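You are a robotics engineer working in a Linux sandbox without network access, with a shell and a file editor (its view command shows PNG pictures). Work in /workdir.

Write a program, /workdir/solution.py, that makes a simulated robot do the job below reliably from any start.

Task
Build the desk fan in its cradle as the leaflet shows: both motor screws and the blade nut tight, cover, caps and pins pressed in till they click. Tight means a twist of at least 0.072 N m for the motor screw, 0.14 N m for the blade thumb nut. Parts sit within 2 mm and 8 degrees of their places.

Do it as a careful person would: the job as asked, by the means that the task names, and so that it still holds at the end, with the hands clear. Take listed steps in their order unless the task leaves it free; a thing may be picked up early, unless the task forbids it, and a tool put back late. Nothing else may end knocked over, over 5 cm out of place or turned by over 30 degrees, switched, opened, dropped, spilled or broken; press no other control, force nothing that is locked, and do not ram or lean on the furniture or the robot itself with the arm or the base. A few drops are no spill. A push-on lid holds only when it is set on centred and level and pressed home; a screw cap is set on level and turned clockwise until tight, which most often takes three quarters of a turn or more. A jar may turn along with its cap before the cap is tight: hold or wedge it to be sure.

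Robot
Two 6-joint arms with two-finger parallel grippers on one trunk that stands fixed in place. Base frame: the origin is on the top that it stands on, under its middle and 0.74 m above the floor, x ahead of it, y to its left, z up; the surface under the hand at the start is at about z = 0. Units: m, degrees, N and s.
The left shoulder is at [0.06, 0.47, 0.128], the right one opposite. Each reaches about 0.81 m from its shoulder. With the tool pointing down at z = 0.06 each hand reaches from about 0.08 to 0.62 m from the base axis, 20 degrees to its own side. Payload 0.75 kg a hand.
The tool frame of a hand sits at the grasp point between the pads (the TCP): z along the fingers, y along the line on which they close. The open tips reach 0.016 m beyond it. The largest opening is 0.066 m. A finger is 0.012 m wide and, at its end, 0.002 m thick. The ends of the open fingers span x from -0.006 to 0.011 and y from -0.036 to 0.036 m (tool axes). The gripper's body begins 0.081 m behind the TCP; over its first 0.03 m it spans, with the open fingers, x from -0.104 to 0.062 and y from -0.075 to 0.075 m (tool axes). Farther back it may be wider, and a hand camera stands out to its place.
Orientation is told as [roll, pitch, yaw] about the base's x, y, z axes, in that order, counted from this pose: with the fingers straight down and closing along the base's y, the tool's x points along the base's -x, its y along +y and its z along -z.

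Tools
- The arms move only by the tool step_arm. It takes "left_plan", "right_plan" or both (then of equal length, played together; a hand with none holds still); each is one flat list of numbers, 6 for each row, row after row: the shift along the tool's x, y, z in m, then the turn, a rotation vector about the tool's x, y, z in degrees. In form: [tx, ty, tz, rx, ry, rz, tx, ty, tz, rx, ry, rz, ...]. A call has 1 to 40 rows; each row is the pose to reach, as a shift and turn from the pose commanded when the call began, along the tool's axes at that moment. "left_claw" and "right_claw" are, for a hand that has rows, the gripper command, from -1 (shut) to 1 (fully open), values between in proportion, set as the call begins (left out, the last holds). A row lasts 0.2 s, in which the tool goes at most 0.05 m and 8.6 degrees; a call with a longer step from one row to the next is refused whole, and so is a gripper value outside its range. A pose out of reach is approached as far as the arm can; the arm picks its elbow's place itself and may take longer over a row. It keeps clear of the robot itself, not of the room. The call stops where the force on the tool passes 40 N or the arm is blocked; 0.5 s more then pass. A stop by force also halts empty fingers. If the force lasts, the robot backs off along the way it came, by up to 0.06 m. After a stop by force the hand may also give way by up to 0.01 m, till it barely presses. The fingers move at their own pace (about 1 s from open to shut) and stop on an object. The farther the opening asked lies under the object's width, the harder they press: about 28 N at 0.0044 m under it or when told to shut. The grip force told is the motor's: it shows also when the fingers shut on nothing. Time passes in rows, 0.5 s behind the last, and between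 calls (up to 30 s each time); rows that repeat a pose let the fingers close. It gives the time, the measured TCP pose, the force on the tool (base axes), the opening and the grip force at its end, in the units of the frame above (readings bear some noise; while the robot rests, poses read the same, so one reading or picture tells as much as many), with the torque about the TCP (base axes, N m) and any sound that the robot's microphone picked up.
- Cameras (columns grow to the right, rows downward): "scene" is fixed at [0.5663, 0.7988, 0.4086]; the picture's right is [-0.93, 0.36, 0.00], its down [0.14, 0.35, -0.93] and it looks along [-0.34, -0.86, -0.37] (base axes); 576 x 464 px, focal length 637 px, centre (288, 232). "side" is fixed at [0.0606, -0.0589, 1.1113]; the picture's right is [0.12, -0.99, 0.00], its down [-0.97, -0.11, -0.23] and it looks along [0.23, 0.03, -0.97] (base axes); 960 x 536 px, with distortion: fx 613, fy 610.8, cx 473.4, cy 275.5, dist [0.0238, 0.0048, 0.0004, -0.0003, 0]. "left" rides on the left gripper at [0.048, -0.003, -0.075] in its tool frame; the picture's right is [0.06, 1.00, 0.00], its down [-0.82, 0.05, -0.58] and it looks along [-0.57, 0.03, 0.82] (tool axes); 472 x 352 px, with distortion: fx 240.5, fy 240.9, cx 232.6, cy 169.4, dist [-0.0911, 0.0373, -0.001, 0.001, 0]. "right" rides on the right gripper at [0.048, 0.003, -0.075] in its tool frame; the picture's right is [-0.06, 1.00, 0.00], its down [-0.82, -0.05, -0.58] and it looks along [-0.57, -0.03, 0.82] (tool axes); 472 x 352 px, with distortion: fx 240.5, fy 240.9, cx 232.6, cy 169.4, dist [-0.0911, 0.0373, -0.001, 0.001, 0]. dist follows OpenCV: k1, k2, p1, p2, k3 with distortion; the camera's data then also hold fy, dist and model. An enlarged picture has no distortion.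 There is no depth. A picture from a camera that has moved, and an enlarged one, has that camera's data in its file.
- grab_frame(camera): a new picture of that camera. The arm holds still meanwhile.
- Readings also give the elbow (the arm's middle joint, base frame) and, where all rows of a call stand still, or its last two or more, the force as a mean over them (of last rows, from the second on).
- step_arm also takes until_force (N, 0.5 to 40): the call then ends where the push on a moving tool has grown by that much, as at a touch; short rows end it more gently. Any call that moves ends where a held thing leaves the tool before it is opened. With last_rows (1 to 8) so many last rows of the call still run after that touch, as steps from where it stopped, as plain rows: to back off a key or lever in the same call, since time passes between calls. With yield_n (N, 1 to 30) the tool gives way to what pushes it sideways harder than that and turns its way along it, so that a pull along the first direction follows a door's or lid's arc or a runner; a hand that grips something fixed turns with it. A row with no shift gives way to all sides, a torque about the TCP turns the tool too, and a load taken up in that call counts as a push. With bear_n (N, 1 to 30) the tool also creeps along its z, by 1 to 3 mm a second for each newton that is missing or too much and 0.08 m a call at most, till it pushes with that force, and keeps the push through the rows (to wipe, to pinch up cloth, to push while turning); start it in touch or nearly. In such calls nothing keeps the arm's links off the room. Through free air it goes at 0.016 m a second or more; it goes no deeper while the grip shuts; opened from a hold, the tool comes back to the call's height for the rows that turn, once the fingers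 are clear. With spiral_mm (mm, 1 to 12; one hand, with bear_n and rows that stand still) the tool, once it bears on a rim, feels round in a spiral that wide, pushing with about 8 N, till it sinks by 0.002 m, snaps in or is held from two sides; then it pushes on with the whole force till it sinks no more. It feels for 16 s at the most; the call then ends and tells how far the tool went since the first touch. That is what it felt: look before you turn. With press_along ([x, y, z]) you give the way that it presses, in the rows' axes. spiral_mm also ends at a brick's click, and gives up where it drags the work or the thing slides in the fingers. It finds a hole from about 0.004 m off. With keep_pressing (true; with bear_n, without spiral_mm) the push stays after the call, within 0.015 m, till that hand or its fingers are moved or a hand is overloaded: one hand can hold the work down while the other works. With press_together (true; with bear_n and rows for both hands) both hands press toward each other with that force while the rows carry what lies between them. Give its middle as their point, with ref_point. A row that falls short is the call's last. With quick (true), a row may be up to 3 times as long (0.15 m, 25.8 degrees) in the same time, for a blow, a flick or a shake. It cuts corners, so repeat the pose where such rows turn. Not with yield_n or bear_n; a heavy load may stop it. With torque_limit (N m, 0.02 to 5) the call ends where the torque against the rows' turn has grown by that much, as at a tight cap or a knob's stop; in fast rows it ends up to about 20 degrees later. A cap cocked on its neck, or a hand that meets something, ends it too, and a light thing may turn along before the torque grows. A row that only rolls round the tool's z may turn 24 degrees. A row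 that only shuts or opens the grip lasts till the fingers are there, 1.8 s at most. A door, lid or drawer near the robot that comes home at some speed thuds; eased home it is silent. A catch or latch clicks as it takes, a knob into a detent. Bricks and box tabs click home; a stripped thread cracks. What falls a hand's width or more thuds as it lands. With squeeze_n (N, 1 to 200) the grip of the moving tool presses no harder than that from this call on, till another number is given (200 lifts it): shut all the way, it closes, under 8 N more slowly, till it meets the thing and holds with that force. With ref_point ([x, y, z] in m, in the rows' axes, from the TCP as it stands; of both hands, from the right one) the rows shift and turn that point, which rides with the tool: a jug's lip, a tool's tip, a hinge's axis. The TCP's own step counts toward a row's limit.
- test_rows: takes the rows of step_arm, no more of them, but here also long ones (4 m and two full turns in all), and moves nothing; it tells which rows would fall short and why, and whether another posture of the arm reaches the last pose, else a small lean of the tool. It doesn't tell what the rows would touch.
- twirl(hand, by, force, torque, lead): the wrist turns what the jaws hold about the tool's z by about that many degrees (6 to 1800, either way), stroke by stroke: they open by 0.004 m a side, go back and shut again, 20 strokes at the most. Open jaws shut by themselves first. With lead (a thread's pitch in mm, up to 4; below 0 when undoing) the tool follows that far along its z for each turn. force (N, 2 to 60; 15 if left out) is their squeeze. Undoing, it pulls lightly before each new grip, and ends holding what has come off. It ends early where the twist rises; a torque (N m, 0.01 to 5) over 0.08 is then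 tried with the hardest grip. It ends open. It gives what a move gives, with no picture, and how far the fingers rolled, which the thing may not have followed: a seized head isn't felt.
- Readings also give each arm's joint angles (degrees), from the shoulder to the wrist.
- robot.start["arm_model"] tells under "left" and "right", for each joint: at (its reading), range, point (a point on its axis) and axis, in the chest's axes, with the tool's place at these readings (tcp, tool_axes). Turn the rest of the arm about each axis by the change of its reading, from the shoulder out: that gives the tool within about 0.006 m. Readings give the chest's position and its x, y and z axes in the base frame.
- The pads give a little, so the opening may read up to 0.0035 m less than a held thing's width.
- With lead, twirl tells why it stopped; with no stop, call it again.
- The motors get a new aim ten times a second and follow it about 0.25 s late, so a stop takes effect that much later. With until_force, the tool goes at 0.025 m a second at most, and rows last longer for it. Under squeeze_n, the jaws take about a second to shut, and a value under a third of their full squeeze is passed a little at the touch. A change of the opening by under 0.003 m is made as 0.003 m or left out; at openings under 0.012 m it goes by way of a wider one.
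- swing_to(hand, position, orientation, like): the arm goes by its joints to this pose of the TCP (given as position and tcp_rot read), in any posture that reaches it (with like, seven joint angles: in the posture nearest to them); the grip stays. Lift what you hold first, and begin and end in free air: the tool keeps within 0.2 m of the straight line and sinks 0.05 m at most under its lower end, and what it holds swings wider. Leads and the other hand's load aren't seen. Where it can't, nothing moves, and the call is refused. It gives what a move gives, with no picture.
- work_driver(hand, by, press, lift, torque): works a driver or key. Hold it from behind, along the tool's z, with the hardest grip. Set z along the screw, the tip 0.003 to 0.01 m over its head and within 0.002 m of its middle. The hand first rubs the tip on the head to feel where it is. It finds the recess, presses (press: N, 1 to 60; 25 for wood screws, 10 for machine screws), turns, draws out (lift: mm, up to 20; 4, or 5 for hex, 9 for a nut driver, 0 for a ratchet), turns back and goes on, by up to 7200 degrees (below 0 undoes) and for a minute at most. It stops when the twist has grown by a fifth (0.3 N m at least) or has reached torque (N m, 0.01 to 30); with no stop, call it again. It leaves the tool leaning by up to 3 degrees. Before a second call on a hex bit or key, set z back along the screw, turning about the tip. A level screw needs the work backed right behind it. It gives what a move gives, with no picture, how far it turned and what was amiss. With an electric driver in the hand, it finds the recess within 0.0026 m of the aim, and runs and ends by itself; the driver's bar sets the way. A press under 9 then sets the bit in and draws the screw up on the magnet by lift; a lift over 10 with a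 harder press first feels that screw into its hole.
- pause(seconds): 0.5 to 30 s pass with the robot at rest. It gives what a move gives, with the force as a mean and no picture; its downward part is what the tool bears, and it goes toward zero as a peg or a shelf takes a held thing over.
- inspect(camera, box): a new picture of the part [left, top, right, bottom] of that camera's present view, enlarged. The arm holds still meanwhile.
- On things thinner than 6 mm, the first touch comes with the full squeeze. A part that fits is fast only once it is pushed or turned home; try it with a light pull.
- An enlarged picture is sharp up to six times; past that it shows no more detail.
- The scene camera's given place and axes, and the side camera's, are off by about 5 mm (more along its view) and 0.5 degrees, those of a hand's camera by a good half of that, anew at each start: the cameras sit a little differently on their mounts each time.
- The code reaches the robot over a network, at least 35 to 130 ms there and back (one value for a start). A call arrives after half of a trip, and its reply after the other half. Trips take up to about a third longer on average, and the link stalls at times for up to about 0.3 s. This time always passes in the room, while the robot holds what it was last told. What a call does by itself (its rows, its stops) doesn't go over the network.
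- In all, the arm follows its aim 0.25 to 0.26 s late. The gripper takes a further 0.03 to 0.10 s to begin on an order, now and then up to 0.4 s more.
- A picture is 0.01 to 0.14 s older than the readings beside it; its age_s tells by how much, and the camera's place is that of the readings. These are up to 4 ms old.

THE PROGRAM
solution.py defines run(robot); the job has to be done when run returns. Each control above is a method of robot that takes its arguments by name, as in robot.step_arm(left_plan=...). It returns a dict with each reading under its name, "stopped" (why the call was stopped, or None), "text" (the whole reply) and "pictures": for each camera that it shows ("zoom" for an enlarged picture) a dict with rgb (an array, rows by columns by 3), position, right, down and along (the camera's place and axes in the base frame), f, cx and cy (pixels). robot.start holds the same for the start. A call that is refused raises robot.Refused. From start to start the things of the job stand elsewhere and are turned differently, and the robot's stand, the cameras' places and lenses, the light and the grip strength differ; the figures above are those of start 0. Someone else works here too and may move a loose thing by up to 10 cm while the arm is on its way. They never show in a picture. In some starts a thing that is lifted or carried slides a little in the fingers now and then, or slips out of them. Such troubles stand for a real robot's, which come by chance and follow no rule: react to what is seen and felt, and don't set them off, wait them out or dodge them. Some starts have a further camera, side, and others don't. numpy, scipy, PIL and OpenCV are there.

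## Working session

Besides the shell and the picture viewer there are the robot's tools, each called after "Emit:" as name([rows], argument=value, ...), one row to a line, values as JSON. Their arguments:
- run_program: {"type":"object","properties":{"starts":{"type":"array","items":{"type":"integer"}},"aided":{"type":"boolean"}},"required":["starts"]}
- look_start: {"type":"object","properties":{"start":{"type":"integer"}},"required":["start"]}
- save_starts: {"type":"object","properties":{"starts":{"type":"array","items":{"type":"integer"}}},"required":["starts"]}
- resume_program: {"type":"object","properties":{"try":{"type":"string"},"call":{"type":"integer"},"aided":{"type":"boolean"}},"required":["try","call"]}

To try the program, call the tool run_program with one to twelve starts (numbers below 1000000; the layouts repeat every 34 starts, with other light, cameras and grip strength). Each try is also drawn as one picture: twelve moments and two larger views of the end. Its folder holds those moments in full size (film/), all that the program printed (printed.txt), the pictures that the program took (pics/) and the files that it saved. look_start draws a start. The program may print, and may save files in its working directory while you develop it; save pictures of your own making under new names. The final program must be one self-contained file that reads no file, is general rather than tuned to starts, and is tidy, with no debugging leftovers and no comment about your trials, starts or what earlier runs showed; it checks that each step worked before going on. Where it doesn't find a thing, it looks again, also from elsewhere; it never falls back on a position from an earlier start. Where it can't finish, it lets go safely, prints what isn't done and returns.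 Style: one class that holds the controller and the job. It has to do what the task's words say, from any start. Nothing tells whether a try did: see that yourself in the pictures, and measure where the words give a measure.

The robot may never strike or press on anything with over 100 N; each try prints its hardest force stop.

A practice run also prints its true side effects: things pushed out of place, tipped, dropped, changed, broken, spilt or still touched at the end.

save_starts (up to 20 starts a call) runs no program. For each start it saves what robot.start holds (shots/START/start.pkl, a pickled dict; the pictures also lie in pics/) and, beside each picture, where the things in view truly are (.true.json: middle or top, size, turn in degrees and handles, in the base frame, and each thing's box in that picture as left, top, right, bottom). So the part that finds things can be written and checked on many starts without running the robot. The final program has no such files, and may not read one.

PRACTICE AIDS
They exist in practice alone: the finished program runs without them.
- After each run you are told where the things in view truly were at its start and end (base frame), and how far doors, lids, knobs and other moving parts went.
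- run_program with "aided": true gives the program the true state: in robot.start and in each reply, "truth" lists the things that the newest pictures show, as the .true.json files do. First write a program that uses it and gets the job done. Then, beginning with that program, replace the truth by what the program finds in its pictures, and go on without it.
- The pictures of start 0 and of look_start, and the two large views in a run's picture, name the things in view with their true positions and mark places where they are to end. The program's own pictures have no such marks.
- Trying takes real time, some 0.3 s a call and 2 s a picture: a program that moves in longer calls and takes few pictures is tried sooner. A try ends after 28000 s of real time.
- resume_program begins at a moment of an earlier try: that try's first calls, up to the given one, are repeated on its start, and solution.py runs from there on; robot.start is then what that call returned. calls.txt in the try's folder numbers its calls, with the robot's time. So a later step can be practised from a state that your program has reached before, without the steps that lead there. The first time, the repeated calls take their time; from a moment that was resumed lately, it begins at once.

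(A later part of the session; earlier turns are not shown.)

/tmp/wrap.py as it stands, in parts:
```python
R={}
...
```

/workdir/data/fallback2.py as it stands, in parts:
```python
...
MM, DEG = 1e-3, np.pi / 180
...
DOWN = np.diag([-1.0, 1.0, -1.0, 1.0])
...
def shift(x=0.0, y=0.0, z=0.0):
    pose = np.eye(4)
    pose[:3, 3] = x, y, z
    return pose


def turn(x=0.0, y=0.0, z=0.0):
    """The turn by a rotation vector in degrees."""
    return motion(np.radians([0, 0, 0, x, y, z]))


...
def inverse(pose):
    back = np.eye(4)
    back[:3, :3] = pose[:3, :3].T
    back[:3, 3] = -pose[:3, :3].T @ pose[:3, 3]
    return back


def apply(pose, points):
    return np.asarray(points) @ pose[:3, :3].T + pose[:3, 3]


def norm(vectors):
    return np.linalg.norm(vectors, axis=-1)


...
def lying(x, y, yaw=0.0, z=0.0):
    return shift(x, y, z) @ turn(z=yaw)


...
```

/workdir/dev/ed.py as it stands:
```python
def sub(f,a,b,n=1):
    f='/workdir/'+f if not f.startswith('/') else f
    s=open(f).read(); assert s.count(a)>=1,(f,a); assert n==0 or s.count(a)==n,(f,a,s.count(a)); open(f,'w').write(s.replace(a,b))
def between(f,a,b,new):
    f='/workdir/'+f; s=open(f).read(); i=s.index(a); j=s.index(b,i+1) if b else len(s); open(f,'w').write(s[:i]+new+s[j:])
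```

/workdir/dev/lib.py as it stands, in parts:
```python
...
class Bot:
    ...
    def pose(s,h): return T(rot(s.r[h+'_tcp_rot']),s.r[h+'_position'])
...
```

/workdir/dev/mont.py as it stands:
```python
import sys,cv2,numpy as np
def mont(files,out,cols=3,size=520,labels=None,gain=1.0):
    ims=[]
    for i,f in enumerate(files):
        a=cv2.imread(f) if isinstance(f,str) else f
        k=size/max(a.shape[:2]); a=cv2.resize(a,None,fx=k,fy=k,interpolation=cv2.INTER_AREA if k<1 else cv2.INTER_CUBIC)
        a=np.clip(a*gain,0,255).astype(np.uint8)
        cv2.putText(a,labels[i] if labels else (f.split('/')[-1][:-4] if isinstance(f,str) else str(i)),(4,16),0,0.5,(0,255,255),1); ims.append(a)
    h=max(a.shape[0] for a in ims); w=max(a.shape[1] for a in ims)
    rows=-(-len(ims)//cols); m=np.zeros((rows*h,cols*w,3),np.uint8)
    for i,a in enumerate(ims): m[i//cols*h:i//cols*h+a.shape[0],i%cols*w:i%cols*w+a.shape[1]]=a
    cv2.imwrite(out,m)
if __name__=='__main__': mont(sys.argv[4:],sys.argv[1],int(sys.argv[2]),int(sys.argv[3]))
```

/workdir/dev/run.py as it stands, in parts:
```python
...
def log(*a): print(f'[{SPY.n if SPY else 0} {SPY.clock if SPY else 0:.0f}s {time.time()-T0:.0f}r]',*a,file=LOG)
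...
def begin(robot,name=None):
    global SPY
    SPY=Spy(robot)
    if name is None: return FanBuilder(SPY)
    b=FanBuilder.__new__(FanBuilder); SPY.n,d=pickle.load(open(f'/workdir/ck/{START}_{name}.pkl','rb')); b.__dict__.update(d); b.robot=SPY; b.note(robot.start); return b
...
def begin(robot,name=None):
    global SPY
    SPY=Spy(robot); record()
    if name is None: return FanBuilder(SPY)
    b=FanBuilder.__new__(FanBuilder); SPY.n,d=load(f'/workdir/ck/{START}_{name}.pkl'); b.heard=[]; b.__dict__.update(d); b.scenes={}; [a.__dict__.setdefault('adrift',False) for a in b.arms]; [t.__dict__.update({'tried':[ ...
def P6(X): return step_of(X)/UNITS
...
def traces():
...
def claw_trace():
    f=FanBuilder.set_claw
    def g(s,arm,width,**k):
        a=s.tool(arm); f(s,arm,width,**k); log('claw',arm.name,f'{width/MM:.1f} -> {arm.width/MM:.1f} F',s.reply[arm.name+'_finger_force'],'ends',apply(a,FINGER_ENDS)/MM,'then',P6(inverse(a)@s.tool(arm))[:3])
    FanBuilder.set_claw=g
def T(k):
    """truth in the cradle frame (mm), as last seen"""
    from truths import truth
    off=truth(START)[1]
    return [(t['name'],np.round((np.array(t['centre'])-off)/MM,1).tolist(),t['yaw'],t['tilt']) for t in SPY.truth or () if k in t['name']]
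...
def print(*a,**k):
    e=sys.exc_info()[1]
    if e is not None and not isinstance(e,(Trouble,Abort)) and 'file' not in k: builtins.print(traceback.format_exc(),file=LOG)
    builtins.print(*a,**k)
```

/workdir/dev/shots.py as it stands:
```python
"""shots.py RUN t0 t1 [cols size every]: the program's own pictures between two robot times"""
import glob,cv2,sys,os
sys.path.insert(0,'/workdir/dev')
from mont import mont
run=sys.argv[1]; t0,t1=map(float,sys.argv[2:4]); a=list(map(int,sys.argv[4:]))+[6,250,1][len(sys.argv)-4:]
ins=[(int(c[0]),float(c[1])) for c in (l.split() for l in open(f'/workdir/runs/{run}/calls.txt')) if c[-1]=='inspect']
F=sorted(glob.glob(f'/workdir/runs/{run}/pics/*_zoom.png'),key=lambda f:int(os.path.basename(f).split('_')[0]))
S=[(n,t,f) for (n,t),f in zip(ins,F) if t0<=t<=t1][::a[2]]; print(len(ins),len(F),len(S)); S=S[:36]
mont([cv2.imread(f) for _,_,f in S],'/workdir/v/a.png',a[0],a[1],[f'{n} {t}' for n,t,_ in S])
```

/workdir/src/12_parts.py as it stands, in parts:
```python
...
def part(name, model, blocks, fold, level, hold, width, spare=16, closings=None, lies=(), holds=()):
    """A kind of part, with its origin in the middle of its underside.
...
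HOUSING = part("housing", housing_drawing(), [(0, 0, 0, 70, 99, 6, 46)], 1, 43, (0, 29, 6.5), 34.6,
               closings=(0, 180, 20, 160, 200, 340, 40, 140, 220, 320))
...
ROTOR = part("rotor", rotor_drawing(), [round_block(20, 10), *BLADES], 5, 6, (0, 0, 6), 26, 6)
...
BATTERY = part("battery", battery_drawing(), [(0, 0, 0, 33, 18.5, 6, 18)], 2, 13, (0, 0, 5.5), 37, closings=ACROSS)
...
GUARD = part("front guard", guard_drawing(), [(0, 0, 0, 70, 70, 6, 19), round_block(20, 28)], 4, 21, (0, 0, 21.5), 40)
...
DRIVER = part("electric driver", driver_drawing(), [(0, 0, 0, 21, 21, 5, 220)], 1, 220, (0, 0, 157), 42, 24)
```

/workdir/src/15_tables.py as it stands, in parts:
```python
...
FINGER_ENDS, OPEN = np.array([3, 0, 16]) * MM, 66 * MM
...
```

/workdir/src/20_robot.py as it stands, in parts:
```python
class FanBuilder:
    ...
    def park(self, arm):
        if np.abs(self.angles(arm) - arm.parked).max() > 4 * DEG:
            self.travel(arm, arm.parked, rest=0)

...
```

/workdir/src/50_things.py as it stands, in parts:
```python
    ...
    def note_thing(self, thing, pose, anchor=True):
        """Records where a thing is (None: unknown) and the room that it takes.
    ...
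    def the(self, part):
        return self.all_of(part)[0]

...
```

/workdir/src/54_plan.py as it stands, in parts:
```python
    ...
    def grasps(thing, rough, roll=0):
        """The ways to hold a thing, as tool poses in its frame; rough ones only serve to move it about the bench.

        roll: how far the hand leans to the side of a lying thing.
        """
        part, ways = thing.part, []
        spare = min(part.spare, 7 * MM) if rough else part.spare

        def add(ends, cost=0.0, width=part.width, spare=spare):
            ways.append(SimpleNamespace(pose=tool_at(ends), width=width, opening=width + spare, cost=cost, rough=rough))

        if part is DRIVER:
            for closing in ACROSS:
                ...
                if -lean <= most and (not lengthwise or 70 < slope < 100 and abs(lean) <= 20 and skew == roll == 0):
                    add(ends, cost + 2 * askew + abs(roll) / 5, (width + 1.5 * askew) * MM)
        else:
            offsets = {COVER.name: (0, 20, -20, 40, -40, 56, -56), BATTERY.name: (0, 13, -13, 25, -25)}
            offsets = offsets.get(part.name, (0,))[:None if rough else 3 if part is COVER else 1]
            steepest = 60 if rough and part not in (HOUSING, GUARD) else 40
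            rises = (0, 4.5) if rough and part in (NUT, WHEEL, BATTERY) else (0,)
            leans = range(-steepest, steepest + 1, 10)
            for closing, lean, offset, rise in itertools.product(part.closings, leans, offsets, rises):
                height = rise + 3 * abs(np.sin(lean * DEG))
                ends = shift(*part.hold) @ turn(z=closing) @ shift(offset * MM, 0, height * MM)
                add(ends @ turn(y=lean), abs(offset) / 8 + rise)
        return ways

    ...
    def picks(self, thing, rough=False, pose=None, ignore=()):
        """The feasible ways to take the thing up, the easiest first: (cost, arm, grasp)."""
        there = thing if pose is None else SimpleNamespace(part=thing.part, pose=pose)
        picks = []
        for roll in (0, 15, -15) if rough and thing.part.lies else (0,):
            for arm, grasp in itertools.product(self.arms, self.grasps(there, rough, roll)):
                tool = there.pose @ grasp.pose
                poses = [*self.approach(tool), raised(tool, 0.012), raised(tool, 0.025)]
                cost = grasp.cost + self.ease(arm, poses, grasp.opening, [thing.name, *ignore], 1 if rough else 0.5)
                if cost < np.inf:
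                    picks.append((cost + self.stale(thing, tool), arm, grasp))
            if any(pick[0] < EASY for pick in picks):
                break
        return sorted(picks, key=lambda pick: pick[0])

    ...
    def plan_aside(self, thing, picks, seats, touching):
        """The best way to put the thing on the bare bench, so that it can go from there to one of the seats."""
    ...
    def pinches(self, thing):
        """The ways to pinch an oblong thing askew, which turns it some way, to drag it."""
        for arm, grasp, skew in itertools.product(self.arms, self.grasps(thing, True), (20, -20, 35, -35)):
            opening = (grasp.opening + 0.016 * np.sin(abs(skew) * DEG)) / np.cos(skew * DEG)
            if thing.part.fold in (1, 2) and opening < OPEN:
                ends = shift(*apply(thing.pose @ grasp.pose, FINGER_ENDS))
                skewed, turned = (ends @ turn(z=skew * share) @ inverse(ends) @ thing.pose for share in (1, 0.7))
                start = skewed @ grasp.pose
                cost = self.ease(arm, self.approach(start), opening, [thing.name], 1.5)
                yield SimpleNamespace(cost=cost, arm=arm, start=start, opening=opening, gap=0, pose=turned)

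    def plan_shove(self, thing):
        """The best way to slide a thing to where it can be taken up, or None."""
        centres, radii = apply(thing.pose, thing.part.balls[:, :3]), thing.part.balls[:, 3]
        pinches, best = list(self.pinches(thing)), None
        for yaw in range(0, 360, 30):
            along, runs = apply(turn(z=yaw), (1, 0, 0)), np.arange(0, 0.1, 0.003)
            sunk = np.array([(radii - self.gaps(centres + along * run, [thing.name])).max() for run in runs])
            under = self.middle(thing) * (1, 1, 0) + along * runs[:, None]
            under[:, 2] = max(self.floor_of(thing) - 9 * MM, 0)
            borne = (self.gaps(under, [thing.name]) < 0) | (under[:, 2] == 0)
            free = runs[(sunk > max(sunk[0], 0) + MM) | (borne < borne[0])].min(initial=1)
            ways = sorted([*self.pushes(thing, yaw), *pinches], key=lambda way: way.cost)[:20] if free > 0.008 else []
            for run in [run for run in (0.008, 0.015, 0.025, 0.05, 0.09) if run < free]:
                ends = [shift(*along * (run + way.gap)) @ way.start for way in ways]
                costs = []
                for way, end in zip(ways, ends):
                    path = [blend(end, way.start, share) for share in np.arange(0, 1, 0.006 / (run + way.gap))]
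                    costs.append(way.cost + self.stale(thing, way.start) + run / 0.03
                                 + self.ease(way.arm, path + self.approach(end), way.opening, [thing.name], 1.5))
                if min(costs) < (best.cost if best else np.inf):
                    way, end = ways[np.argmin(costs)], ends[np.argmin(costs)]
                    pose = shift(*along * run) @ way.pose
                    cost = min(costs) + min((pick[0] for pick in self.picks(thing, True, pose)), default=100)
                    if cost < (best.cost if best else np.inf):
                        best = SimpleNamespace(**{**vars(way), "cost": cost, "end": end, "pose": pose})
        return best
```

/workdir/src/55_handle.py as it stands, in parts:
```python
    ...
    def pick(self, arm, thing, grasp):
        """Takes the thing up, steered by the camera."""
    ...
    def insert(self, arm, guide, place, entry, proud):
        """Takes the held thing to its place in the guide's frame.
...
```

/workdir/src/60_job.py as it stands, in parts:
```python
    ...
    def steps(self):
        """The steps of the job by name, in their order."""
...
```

```bash
cd /workdir/dev; cat > _e.py <<'E'
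from ed import sub
sub('src/54_plan.py','''        roll: how far the hand leans to the side of a lying thing.
''','''        roll: how far the hand leans to the side of one finger.
''')
sub('src/54_plan.py','''            for closing, lean, offset, rise in itertools.product(part.closings, leans, offsets, rises):
                height = rise + 3 * abs(np.sin(lean * DEG))
                ends = shift(*part.hold) @ turn(z=closing) @ shift(offset * MM, 0, height * MM)
                add(ends @ turn(y=lean), abs(offset) / 8 + rise)
''','''            slope = abs(np.sin(roll * DEG)) / 2
            least = (slope * (part.width + spare) - part.hold[2]) / MM + 0.5
            most = part.blocks[0, 6] - (slope * part.width + part.hold[2]) / MM - 2.5
            for closing, lean, offset, rise in itertools.product(part.closings, leans, offsets, rises):
                height = max(rise, least) + 3 * abs(np.sin(lean * DEG))
                ends = shift(*part.hold) @ turn(z=closing) @ shift(offset * MM, 0, height * MM)
                if not roll or not rise and height < most:
                    add(ends @ turn(x=roll) @ turn(y=lean), abs(offset) / 8 + rise + abs(roll) / 3)
''')
sub('src/54_plan.py','''        picks = []
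        for roll in (0, 15, -15) if rough and thing.part.lies else (0,):
''','''        picks, rolls = [], (0, 15, -15) if thing.part.lies else (0, 10, -10, 20, -20)
        for roll in rolls if rough and thing.part not in (DRIVER, ROTOR, HOUSING, GUARD) else (0,):
''')
sub('src/54_plan.py','''            if thing.part.fold in (1, 2) and opening < OPEN:
''','''            farthest = abs(apply(grasp.pose, FINGER_ENDS)[0]) + grasp.width / 2 * np.tan(abs(skew) * DEG)
            if thing.part.fold in (1, 2) and opening < OPEN and farthest / MM < thing.part.blocks[:, 3].max() - 6:
''')
sub('src/54_plan.py','''                    cost = min(costs) + min((pick[0] for pick in self.picks(thing, True, pose)), default=100)
''','''                    onward = [pick[0] for pick in self.picks(thing, True, pose)]
                    cost = min(costs) + min(onward, default=100 + 100 * norm(pose[:2, 3]))
''')
E
python3 _e.py; cd ..; dev/py <<'E'
import time
b=ck('28_motor')
t=b.the(BATTERY)
H=b.the(HOUSING)
seats=[H.pose@shift(-.029,-.072,.0385)@turn(z=y) for y in (0,180)]
fan=[o.name for o in b.things if o.fitted]+['plate','brackets']
for X in (t.pose.copy(), lying(.305,.27,25),lying(.32,.27,30),lying(.347,.264,-149),lying(.347,.264,-20),lying(.33,.25,70)):
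    b.note_thing(t,X); print('at',P6(X))
    t0=time.time(); P=b.picks(t); R=b.picks(t,True); print(len(P),len(R),[(round(c),a.name,P6(inverse(DOWN)@g.pose)[3:]) for c,a,g in R[:3]],time.time()-t0)
    t0=time.time(); w=b.plan_aside(t,R,seats,fan) if R else None; print('aside',w and (w.cost,P6(w.seat)),time.time()-t0)
    if not R:
        t0=time.time(); s=b.plan_shove(t); print('shove',s and (s.cost,s.arm.name,s.opening,P6(s.start),P6(s.end),P6(s.pose)),time.time()-t0)
E
```

```text
at [292.71 274.12   0.06   0.17  -0.08  19.6 ]
0 4 [(6, 'left', array([-15.55, -15.55, 177.77])), (7, 'left', array([-30.84, -15.3 , 174.91])), (7, 'left', array([-15.55, -15.55, 177.77]))] 1.1937928199768066
aside (np.float64(6.217668464534301), array([-140.,   90.,    0.,    0.,    0.,   60.])) 0.29273271560668945
at [305. 270.   0.   0.   0.  25.]
0 7 [(10, 'left', array([-30.2, -30.2, 171.3])), (10, 'left', array([-15.3 , -30.84, 174.91])), (12, 'left', array([-30.2, -30.2, 171.3]))] 1.52712082862854
aside (np.float64(11.882287997122322), array([-140.,   90.,    0.,    0.,    0.,   90.])) 0.3310084342956543
at [320. 270.   0.   0.   0.  30.]
0 3 [(11, 'left', array([-15.3 , -30.84, 174.91])), (12, 'left', array([-30.2, -30.2, 171.3])), (12, 'left', array([-15.3 , -30.84, 174.91]))] 1.308201789855957
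aside (np.float64(12.828006596797938), array([-140.,   90.,    0.,    0.,    0.,   90.])) 0.28702807426452637
at [ 347.  264.    0.   -0.   -0. -149.]
0 0 [] 0.994870662689209
aside None 3.0994415283203125e-06
shove None 5.7896106243133545
at [347. 264.   0.   0.   0. -20.]
0 0 [] 0.5292558670043945
aside None 1.1920928955078125e-06
shove None 6.711165904998779
at [330. 250.   0.   0.   0.  70.]
0 0 [] 0.3864438533782959
aside None 1.6689300537109375e-06
shove (np.float64(156.1552650717334), 'left', 0, array([306.16, 286.11,  23.52, -40.45, 150.97, -12.91]), array([316.16, 268.79,  23.52, -40.45, 150.97, -12.91]), array([334.  , 243.07,   0.  ,   0.  ,   0.  ,  70.  ])) 6.782006025314331
```

```bash
cd /workdir; dev/py <<'E'
b=ck('28_motor')
t=b.the(BATTERY)
for X in (lying(.347,.264,-20),lying(.33,.25,70),lying(.347,.264,-149)):
    b.note_thing(t,X); print('at',P6(X))
    for roll in (0,10,-10,20,-20): print(roll,why(b,t,n=2,grasps=b.grasps(t,True,roll)))
E
cat > solution.py <<'E'
import sys; sys.path.insert(0,'/workdir/dev')
from run import *
import run as R
@guarded
def run(robot):
    b=begin(robot,'motor'); traces(); claw_trace()
    b.steps()['battery']()
    log(T('pack'))
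    for a in b.arms: b.park(a)
E
```

```text
at [347. 264.   0.   0.   0. -20.]
0 26 reach; l34 lean 30 body 11 electric driver 0 11 fing -5.8 spares | l35 lean 30 body 13 electric driver 0 13 fing -5.8 spares
10 15 reach; l19 lean 31 body 7 leaflet 7 fing -4.3 spares | l10 lean 41 body 5 leaflet 5 fing -4.3 spares
-10 21 reach; l117 lean 41 body 3 leaflet 3 fing -4.6 spares | l118 lean 41 body 15 leaflet 15 fing -8.6 spares
20 3 reach; l4 lean 28 body -25 leaflet -25 fing 0.9 leaflet | l2 lean 28 body -29 leaflet -29 fing -2.9 leaflet
-20 3 reach; l4 lean 28 body -12 electric driver 0 -12 fing -17.4 spares | l2 lean 28 body -30 electric driver 0 -30 fing -13.5 spares
at [330. 250.   0.   0.   0.  70.]
0 0 reach; 
10 0 reach; 
-10 0 reach; 
20 24 reach; l39 lean 20 body -24 electric driver 0 -24 fing 1.2 spares | l32 lean 22 body -25 electric driver 0 -25 fing 3.2 spares
-20 25 reach; l1 lean 28 body -21 electric driver 0 -21 fing 9.5 leaflet | l7 lean 22 body -24 electric driver 0 -24 fing 4.4 leaflet
at [ 347.  264.    0.   -0.   -0. -149.]
0 64 reach; l153 lean 40 body -41 leaflet -41 fing -13.2 leaflet | l152 lean 40 body -41 leaflet -41 fing -13.2 leaflet
10 29 reach; l43 lean 22 body -19 leaflet -19 fing -2.6 leaflet | l45 lean 31 body -21 leaflet -21 fing -0.4 leaflet
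-10 28 reach; l80 lean 31 body -20 electric driver 0 -20 fing 3.5 leaflet | l78 lean 41 body -21 electric driver 0 -21 fing 0.8 spares
20 12 reach; l23 lean 28 body -2 leaflet -2 fing 9.5 spares | l21 lean 28 body -3 leaflet -3 fing 2.5 spares
-20 10 reach; l29 lean 28 body 2 leaflet 2 fing 5.8 spares | l27 lean 28 body 1 electric driver 0 1 fing 0.2 spares
```

Emit:
resume_program(try="093_start28", call=397, aided=true)

```text
start 28: the program ran to its end; ended at 858 s after 78 calls; force stops 0; side effects: none; picture: runs/102_start28/film.png
truly, at the start (base frame, m): desk fan housing middle [0.194, 0.217, 0.024], turned 114.0 degrees; eared motor middle [0.19, 0.055, 0.023], turned -176.0 degrees; fan rotor middle [0.492, -0.492, 0.005], turned 38.0 degrees; battery pack middle [0.609, 0.23, 0.009], turned -160.0 degrees; speed board middle [0.388, -0.217, 0.014], turned -53.0 degrees; front guard middle [0.158, -0.285, 0.014], turned -179.0 degrees; motor screw middle [0.45, 0.055, 0.03], turned 0.0 degrees; motor screw middle [0.45, 0.015, 0.03], turned 0.0 degrees; push pin middle [0.207, -0.135, 0.005], turned 154.0 degrees; push pin middle [0.386, 0.021, 0.013], turned -100.0 degrees; push pin middle [0.477, -0.015, 0.008], turned 83.0 degrees; push pin middle [0.361, 0.083, 0.005], turned 146.0 degrees; blade thumb nut middle [0.413, 0.081, 0.007], turned -67.0 degrees; battery cover middle [0.336, -0.305, 0.01], turned 1.0 degrees; speed wheel cap middle [0.565, -0.36, 0.007], turned 170.0 degrees; hub cap middle [0.274, -0.481, 0.005], turned 56.0 degrees
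truly, at the end (base frame, m): desk fan housing middle [0.316, -0.045, 0.032], turned 0.0 degrees; eared motor middle [0.316, -0.016, 0.034], turned 180.0 degrees; fan rotor middle [0.492, -0.492, 0.005], turned 38.0 degrees; battery pack middle [0.288, -0.118, 0.055], turned -180.0 degrees; speed board middle [0.388, -0.217, 0.014], turned -53.0 degrees; front guard middle [0.158, -0.285, 0.014], turned -179.0 degrees; motor screw middle [0.45, 0.055, 0.03], turned 0.0 degrees; motor screw middle [0.45, 0.015, 0.03], turned 0.0 degrees; push pin middle [0.207, -0.135, 0.005], turned 154.0 degrees; push pin middle [0.177, -0.016, 0.005], turned -61.0 degrees; push pin middle [0.121, 0.017, 0.005], turned -168.0 degrees; push pin middle [0.361, 0.083, 0.005], turned 146.0 degrees; blade thumb nut middle [0.413, 0.081, 0.007], turned -67.0 degrees; battery cover middle [0.336, -0.305, 0.01], turned 1.0 degrees; speed wheel cap middle [0.565, -0.36, 0.007], turned 170.0 degrees; hub cap middle [0.274, -0.481, 0.005], turned 56.0 degrees
```

```bash
cd /workdir; cut -c1-220 runs/102_start28/log.txt | head -60; cat src/*.py > solution.py; awk 'length>120' solution.py | head
```

```text
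[397 740s 169r] >> set_aside battery 6
[397 740s 171r] >> pick battery 6 left rough lean 14 at [292.71 274.12   0.06]
[399 749s 173r] claw left 66.0 -> 65.7 F 0.1 ends [-47.65   8.87 237.34] then [-0.04  0.46 -0.13]
[409 755s 178r] claw left 44.0 -> 43.7 F 0.0 ends [ 65.44  73.2  228.31] then [ 0.08  0.25 -0.09]
[412 768s 183r] locate battery 6 True share 1.00 ex 0.91 n 155 moved [ 0.11  0.47  0.75  0.14 -0.01  0.02] ERR [ 0.7 -1.5  0.8]
[414 770s 184r] locate battery 6 True share 1.00 ex 0.88 n 155 moved [ 0.16  0.16  0.73  0.11 -0.02  0.04] ERR [ 0.8 -1.3  0.8]
[416 772s 184r] settle 0.72
[418 774s 185r] settle 0.63
[419 776s 186r] claw left 0.0 -> 35.7 F 33.1 ends [293.   273.17   7.09] then [0.1  0.05 0.03]
[421 778s 187r] check_load battery w 0.0357 share 0.94 ex 0.78 n 135 moved [-0.82  0.06 -0.08  0.21 -0.03 -0.17] ERR [ 0.4 -2.4  0.2]
[424 790s 194r] check_load battery w 0.0347 share 0.94 ex 0.87 n 133 moved [-0.82  0.79 -1.21  7.31  0.27 -0.19] ERR [-0.1 -1.  -0. ]
[426 794s 196r] lower 0.7 off [ 1.69 -0.32  0.75 -0.01  0.15  0.36] xy [1.12 1.31]
[428 797s 197r] claw left 41.0 -> 40.6 F 0.0 ends [-137.84   92.05    8.4 ] then [-0.08 -0.32 -0.02]
[429 799s 198r] >> pick battery 6 right  lean 0 at [-140.   90.    0.]
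[441 813s 205r] claw right 53.0 -> 53.0 F 0.1 ends [-35.41  10.22 207.14] then [-0.4   0.05 -0.28]
[443 816s 207r] locate battery 6 True share 1.00 ex 0.91 n 155 moved [ 0.11  0.06 -0.07  0.17 -0.18  0.38] ERR [ 0.   0.1 -0.1]
[445 818s 208r] locate battery 6 True share 1.00 ex 0.88 n 155 moved [-0.08 -0.19 -0.03 -0.01 -0.03 -0.02] ERR [ 0.1 -0.1 -0. ]
[446 819s 208r] settle 0.72
[447 821s 208r] settle 0.48
[448 823s 209r] claw right 0.0 -> 36.0 F 32.7 ends [-138.32   92.08    5.97] then [ 0.66 -1.21  2.5 ]
[450 825s 210r] check_load battery w 0.036 share 0.93 ex 0.77 n 130 moved [ 0.04  1.    0.07  0.07  0.09 -0.18] ERR [0.4 0.4 0.1]
[450 825s 210r] >> insert battery [-29.56 -71.56  46.41   0.04  -0.08  -0.1 ]
[452 833s 214r] check_load battery w 0.036 share 0.93 ex 0.79 n 129 moved [ 0.26  1.1  -0.16  0.48 -0.29 -0.22] ERR [0.9 0.3 0.2]
[453 833s 215r] locate housing 1 True share 0.83 ex 0.59 n 663 moved [ 0.06 -0.25  0.14  0.05  0.02  0.08] ERR [ 0.7 -0.9 -0.4]
[455 835s 216r] check_load battery w 0.036 share 0.91 ex 0.76 n 127 moved [ 0.21  1.05 -0.13  0.29 -0.18 -0.2 ] ERR [1.5 0.1 0.4]
[456 835s 217r] locate housing 1 True share 0.88 ex 0.58 n 623 moved [ 0.09  0.3   0.11 -0.01 -0.05 -0.01] ERR [ 0.7 -0.6 -0.4]
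[467 848s 222r] settle 1.20
[469 851s 223r] lower 1.0 off [ 1.63 -0.8   0.97  0.24 -0.07 -0.25] xy [ 1.62 -0.8 ]
[471 853s 224r] claw right 41.0 -> 41.2 F 0.0 ends [-28.64 -73.28  51.08] then [ 0.09  0.92 -0.12]
[473 855s 225r] locate battery 6 True share 1.00 ex 0.90 n 155 moved [ 0.32  0.13 -1.17 -0.41 -0.42  0.28] ERR [ 0.6 -0.1  0.3]
[474 855s 226r] locate housing 1 True share 0.90 ex 0.57 n 802 moved [-0.07 -1.15  0.47  0.06  0.03  0.02] ERR [ 0.7 -0.7 -0. ]
[474 855s 226r] [('battery pack', [-29.0, -73.0, 55.0], -180.0, 0)]
```

```bash
cd /workdir; cat runs/101_start29/printed.txt; python3 dev/shots.py 101_start29 1740 1900 7 270 1
```

```text
1792 s: stopped in row 5 (right hand): the held thing left the tool; the commanded pose is now the measured one
3456 s: the push pin wasn't found
4777 s: the push pin wasn't found
The fan is built.
1258 1258 27
```

View /workdir/v/a.png

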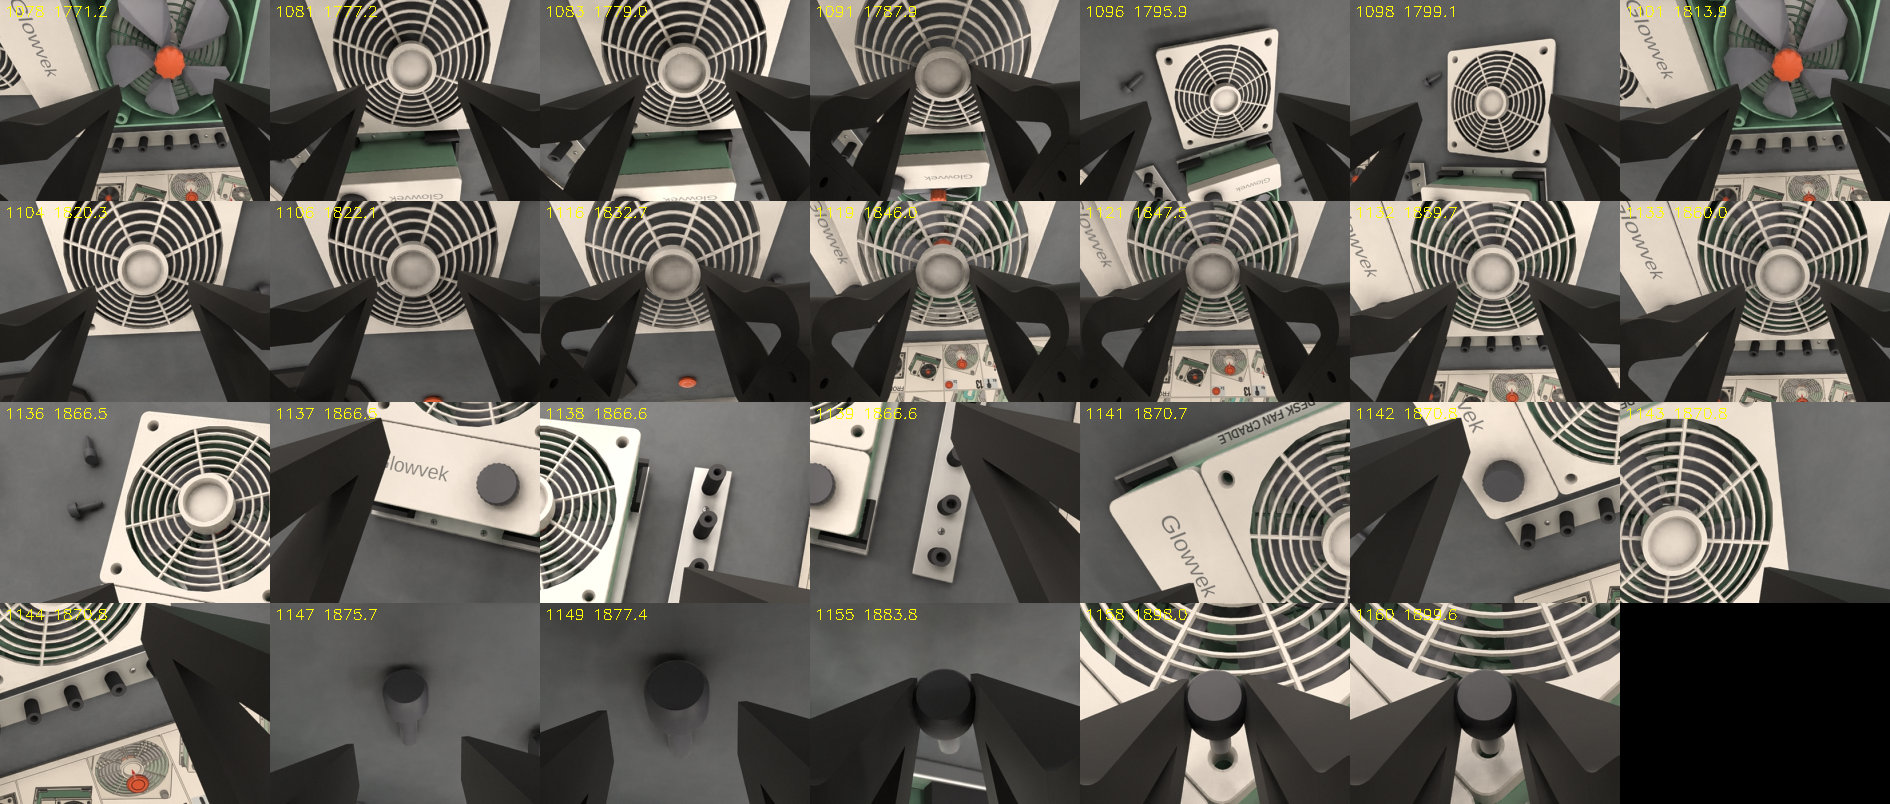

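```bash
cd /workdir; python3 dev/shots.py 101_start29 4985 5125 7 270 1; ls shots | tr '\n' ' '; cat src/44_detect.py
```

```text
1258 1258 28
0 1 10 11 12 13 14 15 16 17 18 19 2 20 21 22 23 24 25 26 27 28 3 4 5 6 7 8 9 
    # ------------------------------------------------------------- detecting

    @staticmethod
    def grain_of(image):
        """For each pixel how surely a sharp edge runs there, times the cosine and sine of twice its angle."""
        across, down = (cv2.Sobel(image, cv2.CV_32F, *order) / 4 for order in ((1, 0), (0, 1)))
        energy = (across ** 2 + down ** 2).mean(2) + 1e-6
        ridge = np.maximum(np.sqrt(energy) - cv2.GaussianBlur(np.sqrt(energy), (0, 0), 1.5), 0) ** 2
        sure = ridge / (ridge + 0.8 * np.median(energy) + 0.1 + 0.01 * energy) / energy
        return np.dstack([(across ** 2 - down ** 2).mean(2) * sure, 2 * (across * down).mean(2) * sure])

    @staticmethod
    def on_level(picture, z, columns):
        """A grid of the picture's pixels, and where their rays meet a level."""
        (height, width), camera = picture.image.shape[:2], inverse(picture.view)
        grid = np.meshgrid(np.linspace(0, width, columns), np.linspace(0, height, columns * 3 // 4))
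        pixels = np.dstack(grid).reshape(-1, 2)
        rays = np.c_[(pixels - picture.centre) / picture.f, np.ones(len(pixels))] @ camera[:3, :3].T
        return pixels, camera[:3, 3] + rays * ((z - camera[2, 3]) / np.minimum(rays[:, 2], -0.3))[:, None]

    def difference(self, before, after):
        """How surely each pixel of a picture differs from an earlier one from the same place."""
        size, near = after.image.shape[1::-1], np.ones((5, 5), np.uint8)
        pixels, points = self.on_level(after, 0.03, 96)
        warp = cv2.findHomography(self.project(before, points)[0], pixels)[0]
        old = cv2.warpPerspective(before.image, warp, size, borderMode=cv2.BORDER_REPLICATE)
        old, new = (np.log(cv2.GaussianBlur(np.float32(image), (0, 0), 0.8) + 25) for image in (old, after.image))
        gain = np.median(new - old)
        old += cv2.GaussianBlur(np.clip(new - old, gain - 0.25, gain + 0.25), (0, 0), 12)
        apart = np.max([np.maximum(a - cv2.dilate(b, near), cv2.erode(b, near) - a)
                        for a, b in ((old, new), (new, old))], (0, 3))
        hidden = np.pad(self.behind_fingers(after, points).reshape(72, 96)[1:-1, 1:-1], 1, constant_values=True)
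        hidden = cv2.resize(cv2.dilate(hidden.astype(np.uint8), near[:3, :3]), size)
        return np.where(hidden, 0.04, np.clip((apart - 0.02) / 0.05, 0, 1)).astype(np.float32)

    def chart(self, pictures, z, cell):
        """The pictures' edges as seen from straight above on a level, each place from its best picture."""
        origin = np.array([AREA[0][0], AREA[1][0], z]) * MM
        size, flags = (np.ptp(AREA, axis=1) / cell).astype(int), cv2.INTER_LINEAR | cv2.WARP_INVERSE_MAP
        chart, best = np.zeros((*size[::-1], 2), np.float32), np.zeros(size[::-1], np.float32)
        for picture in pictures:
            (height, width), camera = picture.image.shape[:2], inverse(picture.view)
            pixels, points = self.on_level(picture, origin[2], 48)
            free = np.pad(~self.behind_fingers(picture, points).reshape(36, 48)[1:-1, 1:-1], 1).astype(np.uint8)
            inward = np.clip(cv2.distanceTransform(free, cv2.DIST_L2, 3) - 1, 0, 9)
            worth = (inward * unit(points - camera[:3, 3])[:, 2].reshape(36, 48) ** 4).astype(np.float32)
            cells = (points - origin)[:, :2] / (cell * MM)
            low, high = np.clip([cells.min(0), cells.max(0)], 0, size).astype(int)
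            if (high - low).min() > 20:
                warp = cv2.findHomography(cells[free.ravel() > 0] - low, pixels[free.ravel() > 0])[0]
                fine = max(int(round(cell * MM * picture.f / camera[2, 3] * 0.7)), 1)
                finer = np.array([[1, 0, (1 - fine) / 2], [0, 1, (1 - fine) / 2], [0, 0, fine]])
                level = cv2.warpPerspective(np.float32(picture.image), warp @ finer, (high - low) * fine, flags=flags,
                                            borderMode=cv2.BORDER_REPLICATE)
                edges = cv2.resize(self.grain_of(level), high - low, interpolation=cv2.INTER_AREA) * fine
                worth = cv2.warpPerspective(cv2.resize(worth, (width, height)), warp, high - low, flags=flags)
                box = np.s_[low[1]:high[1], low[0]:high[0]]
                better = worth > best[box]
                chart[box][better], best[box][better] = edges[better], worth[better]
        return chart, origin

    def spot(self, part, rest, pictures, count, floor=0):
        """The poses on a floor of that height (mm) at which the part's edges match the pictures best.

        rest: its pose at the bench's origin.
        """
        fold = 1 if 30 < tilt(rest) < 150 else part.fold
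        above = SimpleNamespace(view=inverse(shift(z=2) @ DOWN), f=2000, centre=np.array([500, 500]), hands=[],
                                image=np.empty((1000, 1000, 0)))
        points, tangents, _ = self.edges(part.model, rest, above)
        points, tangents = apply(rest, points) / MM, tangents @ rest[:3, :3].T
        near = np.abs(points[:, 2] - part.level) < 6.5
        points, angles = points[near, :2], np.arctan2(tangents[near, 1], tangents[near, 0])
        reach = norm(points).max()
        cell = 0.8 if reach < 22 else 1.5
        chart, origin = self.chart(pictures, floor + part.level, cell)
        half = int(reach / cell) + 2
        yaws = np.linspace(0, 360 / fold, int(2 * np.pi * reach / fold / (2.4 * cell)), endpoint=False) if fold else [0]
        best, turns = np.full(chart.shape[:2], -np.inf, np.float32), np.zeros(chart.shape[:2])
        chart = cv2.copyMakeBorder(cv2.GaussianBlur(chart, (0, 0), 1.0), half, half, half, half, cv2.BORDER_CONSTANT)
        for yaw in yaws:
            at = np.round(points @ turn(z=yaw)[:2, :2].T / cell).astype(int) + half
            twice = 2 * (angles + yaw * DEG)
            template = np.zeros((2 * half + 1, 2 * half + 1, 2), np.float32)
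            np.add.at(template, (at[:, 1], at[:, 0]), -np.c_[np.cos(twice), np.sin(twice)])
            score = cv2.matchTemplate(chart, template, cv2.TM_CCORR) / len(points)
            turns[score > best], best = yaw, np.maximum(best, score)
        return [spot @ rest for spot in self.peaks(best, turns, origin, cell, count, floor)]

    def spot_lying(self, part, pictures, count, floor):
        """The poses at which a part may lie flat: where both its ends and both sides of its head and its shank show."""
        cell, rest, pad = 0.8, lie(part, *part.lies[0]), 40
        chart, origin = self.chart(pictures, floor + part.level, cell)
        chart, middle = np.pad(chart, ((pad, pad), (pad, pad), (0, 0))), part.model.middle[2]
        sides = [np.linspace((a[2] - middle, side * r), (b[2] - middle, side * r),
                             int(norm(b - a) / (1.6 * MM)) + 3)[1:-1]
                 for a, b, r, _, _ in part.model.tubes[:2] for side in (1, -1)]
        ends = []
        for z, inward in ((part.model.points[:, 2].min(), MM), (part.model.points[:, 2].max(), -MM)):
            r = 0.7 * norm(part.model.points[part.model.points[:, 2] == z, :2]).max()
            ends.append(np.linspace((z + inward - middle, -r), (z + inward - middle, r), 4))
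        height, width = np.subtract(chart.shape[:2], 2 * pad)
        best, turns = np.zeros((height, width), np.float32), np.zeros((height, width))
        for yaw in range(0, 360, 10):
            across, score = chart @ np.float32([np.cos(2 * yaw * DEG), np.sin(2 * yaw * DEG)]), 1
            along, across = (cv2.GaussianBlur(np.clip(way * across, 0, 0.3), (0, 0), 0.9) for way in (-1, 1))
            for edges, strokes in ((along, sides), (cv2.dilate(across, np.ones((5, 5), np.uint8)), ends)):
                for stroke in strokes:
                    cells = np.round(stroke @ turn(z=yaw)[:2, :2].T / (cell * MM)).astype(int) + pad
                    score = score * (sum(edges[y:y + height, x:x + width] for x, y in cells) / len(cells) + 0.005)
            turns[score > best], best = yaw, np.maximum(best, score)
        return [spot @ rest for spot in self.peaks(best ** (1 / 6), turns, origin, cell, count, floor)]

    def peaks(self, score, turns, origin, cell, count, floor):
        """The places and turns of the highest scores on a chart, leaving out those inside tall things or in the air."""
        rows, columns = np.nonzero((score >= cv2.dilate(score, np.ones((15, 15), np.uint8))) & (score > 0.01))
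        spots = np.c_[origin[:2] + np.c_[columns, rows] * cell * MM, np.full(len(rows), floor * MM)]
        free = (self.gaps(spots + (0, 0, 12.5 * MM)) > 0) & ((self.gaps(spots) < 9 * MM) | (floor == 0))
        order = np.argsort(-score[rows, columns] * free)[:min(count, free.sum())]
        return [lying(*spots[i, :2], turns[rows[i], columns[i]], floor * MM) for i in order]

    def views_of(self, point, pictures, least=8 * MM):
        """The pictures that show the point with that much room round it, the best first."""
        rooms = []
        for picture in pictures:
            pixel, depth = self.project(picture, point)
            room = np.r_[pixel, picture.image.shape[1::-1] - pixel].min() * depth / picture.f
            if room > least and depth > 0.05:
                rooms.append((room - 0.1 * self.behind_fingers(picture, point + RING).mean(), picture))
        return [picture for _, picture in sorted(rooms, key=lambda item: -item[0])]

    def detect(self, part, pictures, least=0.42):
        """The pose of the part on the bench that the pictures bear out best, or None."""
        best = (least, None)
        others = np.vstack([self.blocks[thing.name] for thing in self.things if thing.name in self.blocks])
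        poses = [pose for pose in self.spot(part, shift(), pictures, 30) if self.gaps(pose[:3, 3], blocks=others) > 0]
        for rank, pose in enumerate(poses):
            views = self.views_of(apply(pose, part.model.middle), pictures, 0.02 - part.radius)[:4]
            for guess in [pose, pose @ turn(z=180)][:1 + (part.fold == 1)] if views else ():
                fits = []
                for picture in views:
                    fits.append(self.fit(part.model, [picture], guess, self.slack(part, 8, 1, 0.3, 8), 4))
                    if fits[0].share < 0.3:
                        break
                merit = sum(fit.count for fit in fits) / (sum(fit.shown for fit in fits) + 12) - 0.08 * (rank > 0)
                if merit > best[0]:
                    best = (merit, max(fits, key=lambda fit: fit.count).pose)
        return best[1]

    def floors(self, spots, radius):
        """The heights (mm) of what may bear a part that near to the spots, the widest first."""
        side = np.arange(-radius, radius, radius / 9)
        grid = np.array([(x + a, y + b, 0) for x, y in spots for a in side for b in side if np.hypot(a, b) < radius])
        tops = {0, *(top for blocks in self.blocks.values() for top in np.round(blocks[:, 6]) if top < 80)}
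        gaps = {top: np.minimum(self.gaps(grid + (0, 0, (top + 2) * MM)) / MM, top + 2) for top in tops}
        bare = {top: (np.abs(gaps[top] - 2) < 0.6).sum() for top in tops}
        floors = []
        for top in sorted(tops, key=bare.get, reverse=True):
            if bare[top] > 3 and all(abs(top - floor) > 9 for floor in floors):
                floors.append(top)
        return floors or [0]

    def suspects(self, part, pictures, floor):
        """The places on a floor where a part may be, the likeliest first."""
        if not part.lies:
            poses = self.spot(part, shift(), pictures, 1 if floor else 2, floor)
            poses = poses if floor else [self.detect(part, pictures), *poses]
            return [apply(pose, part.model.middle) for pose in poses if pose is not None]
        axis, (height, lean) = np.linspace((0, 0, 0.1), (0, 0, 1.9), 6) * part.model.middle, part.lies[-1]
        poses = [pose for pose in self.spot_lying(part, pictures, 30, floor)
                 if self.gaps(apply(pose, axis) * (1, 1, 0) + (0, 0, (floor + 12.5) * MM)).min() > -MM]
        poses = poses[:2 if floor else len(pictures) // 2 + 5]
        if lean == 180:
            poses += self.spot(part, lie(part, height, lean), pictures, 1 if floor else len(pictures) // 4 + 2, floor)
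        return [apply(pose, part.model.middle) for pose in poses]
```

View /workdir/v/a.png

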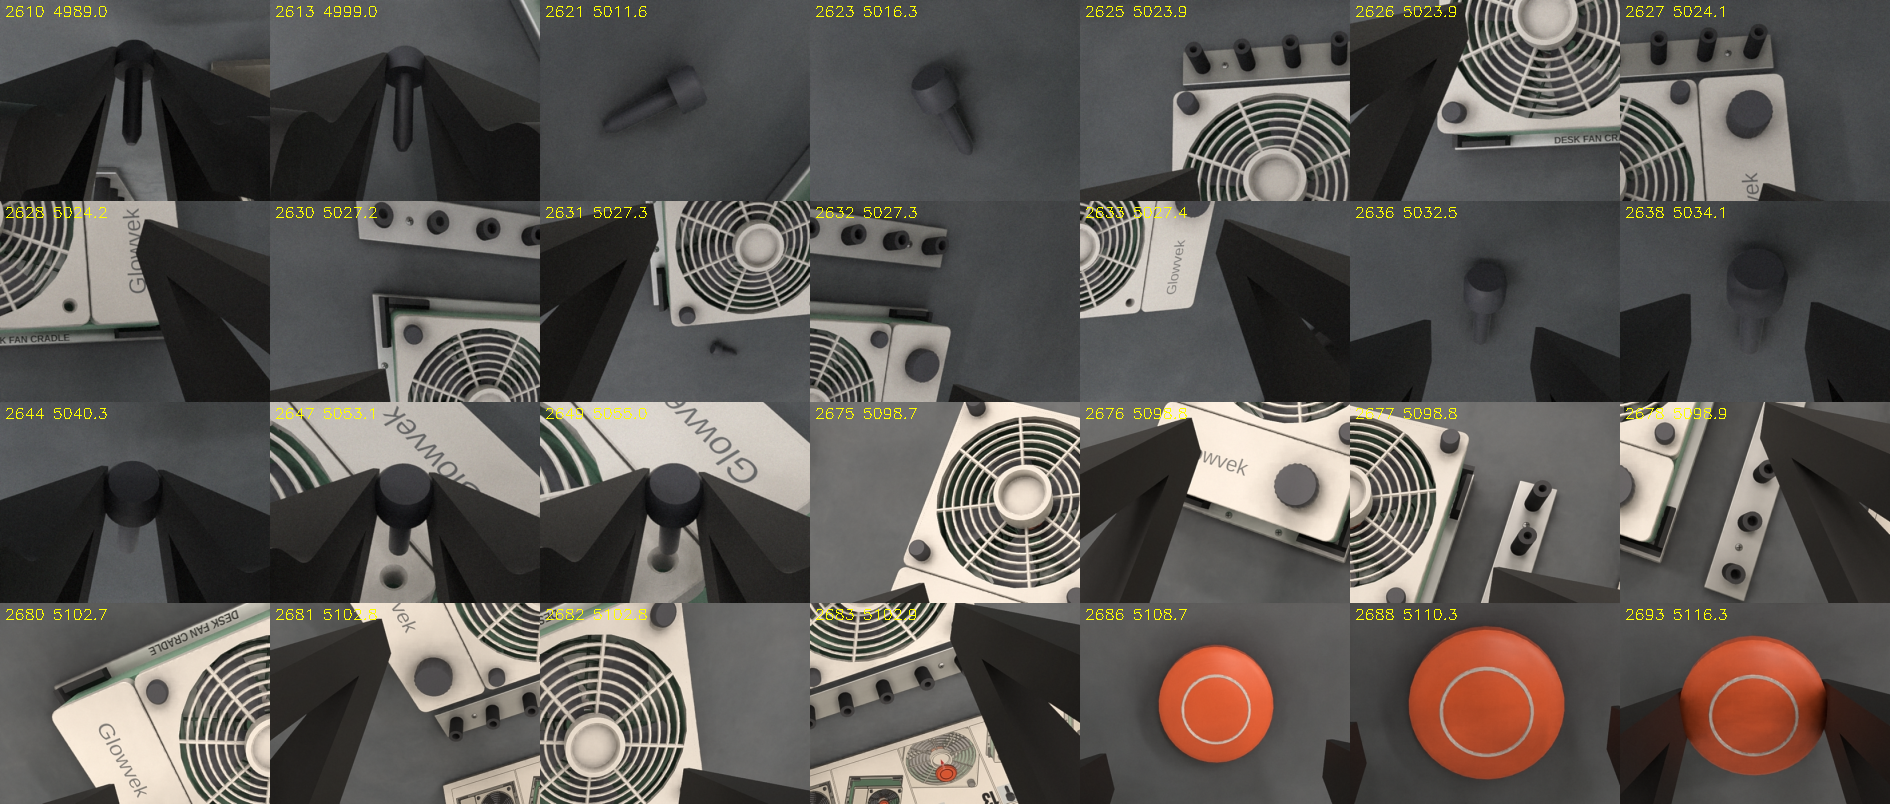

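Emit:
save_starts(starts=[29,30,31,32,33])

```text
shots/29: start.pkl, pics/000_scene.true.json, pics/000_right.true.json, pics/000_left.true.json, pics/000_side.true.json
shots/30: start.pkl, pics/000_scene.true.json, pics/000_right.true.json, pics/000_left.true.json, pics/000_side.true.json
shots/31: start.pkl, pics/000_scene.true.json, pics/000_right.true.json, pics/000_left.true.json, pics/000_side.true.json
shots/32: start.pkl, pics/000_scene.true.json, pics/000_right.true.json, pics/000_left.true.json, pics/000_side.true.json
shots/33: start.pkl, pics/000_scene.true.json, pics/000_right.true.json, pics/000_left.true.json, pics/000_side.true.json
```

```bash
cd /workdir; python3 dev/shots.py 101_start29 4900 4990 7 270 1
```

```text
1258 1258 22
```

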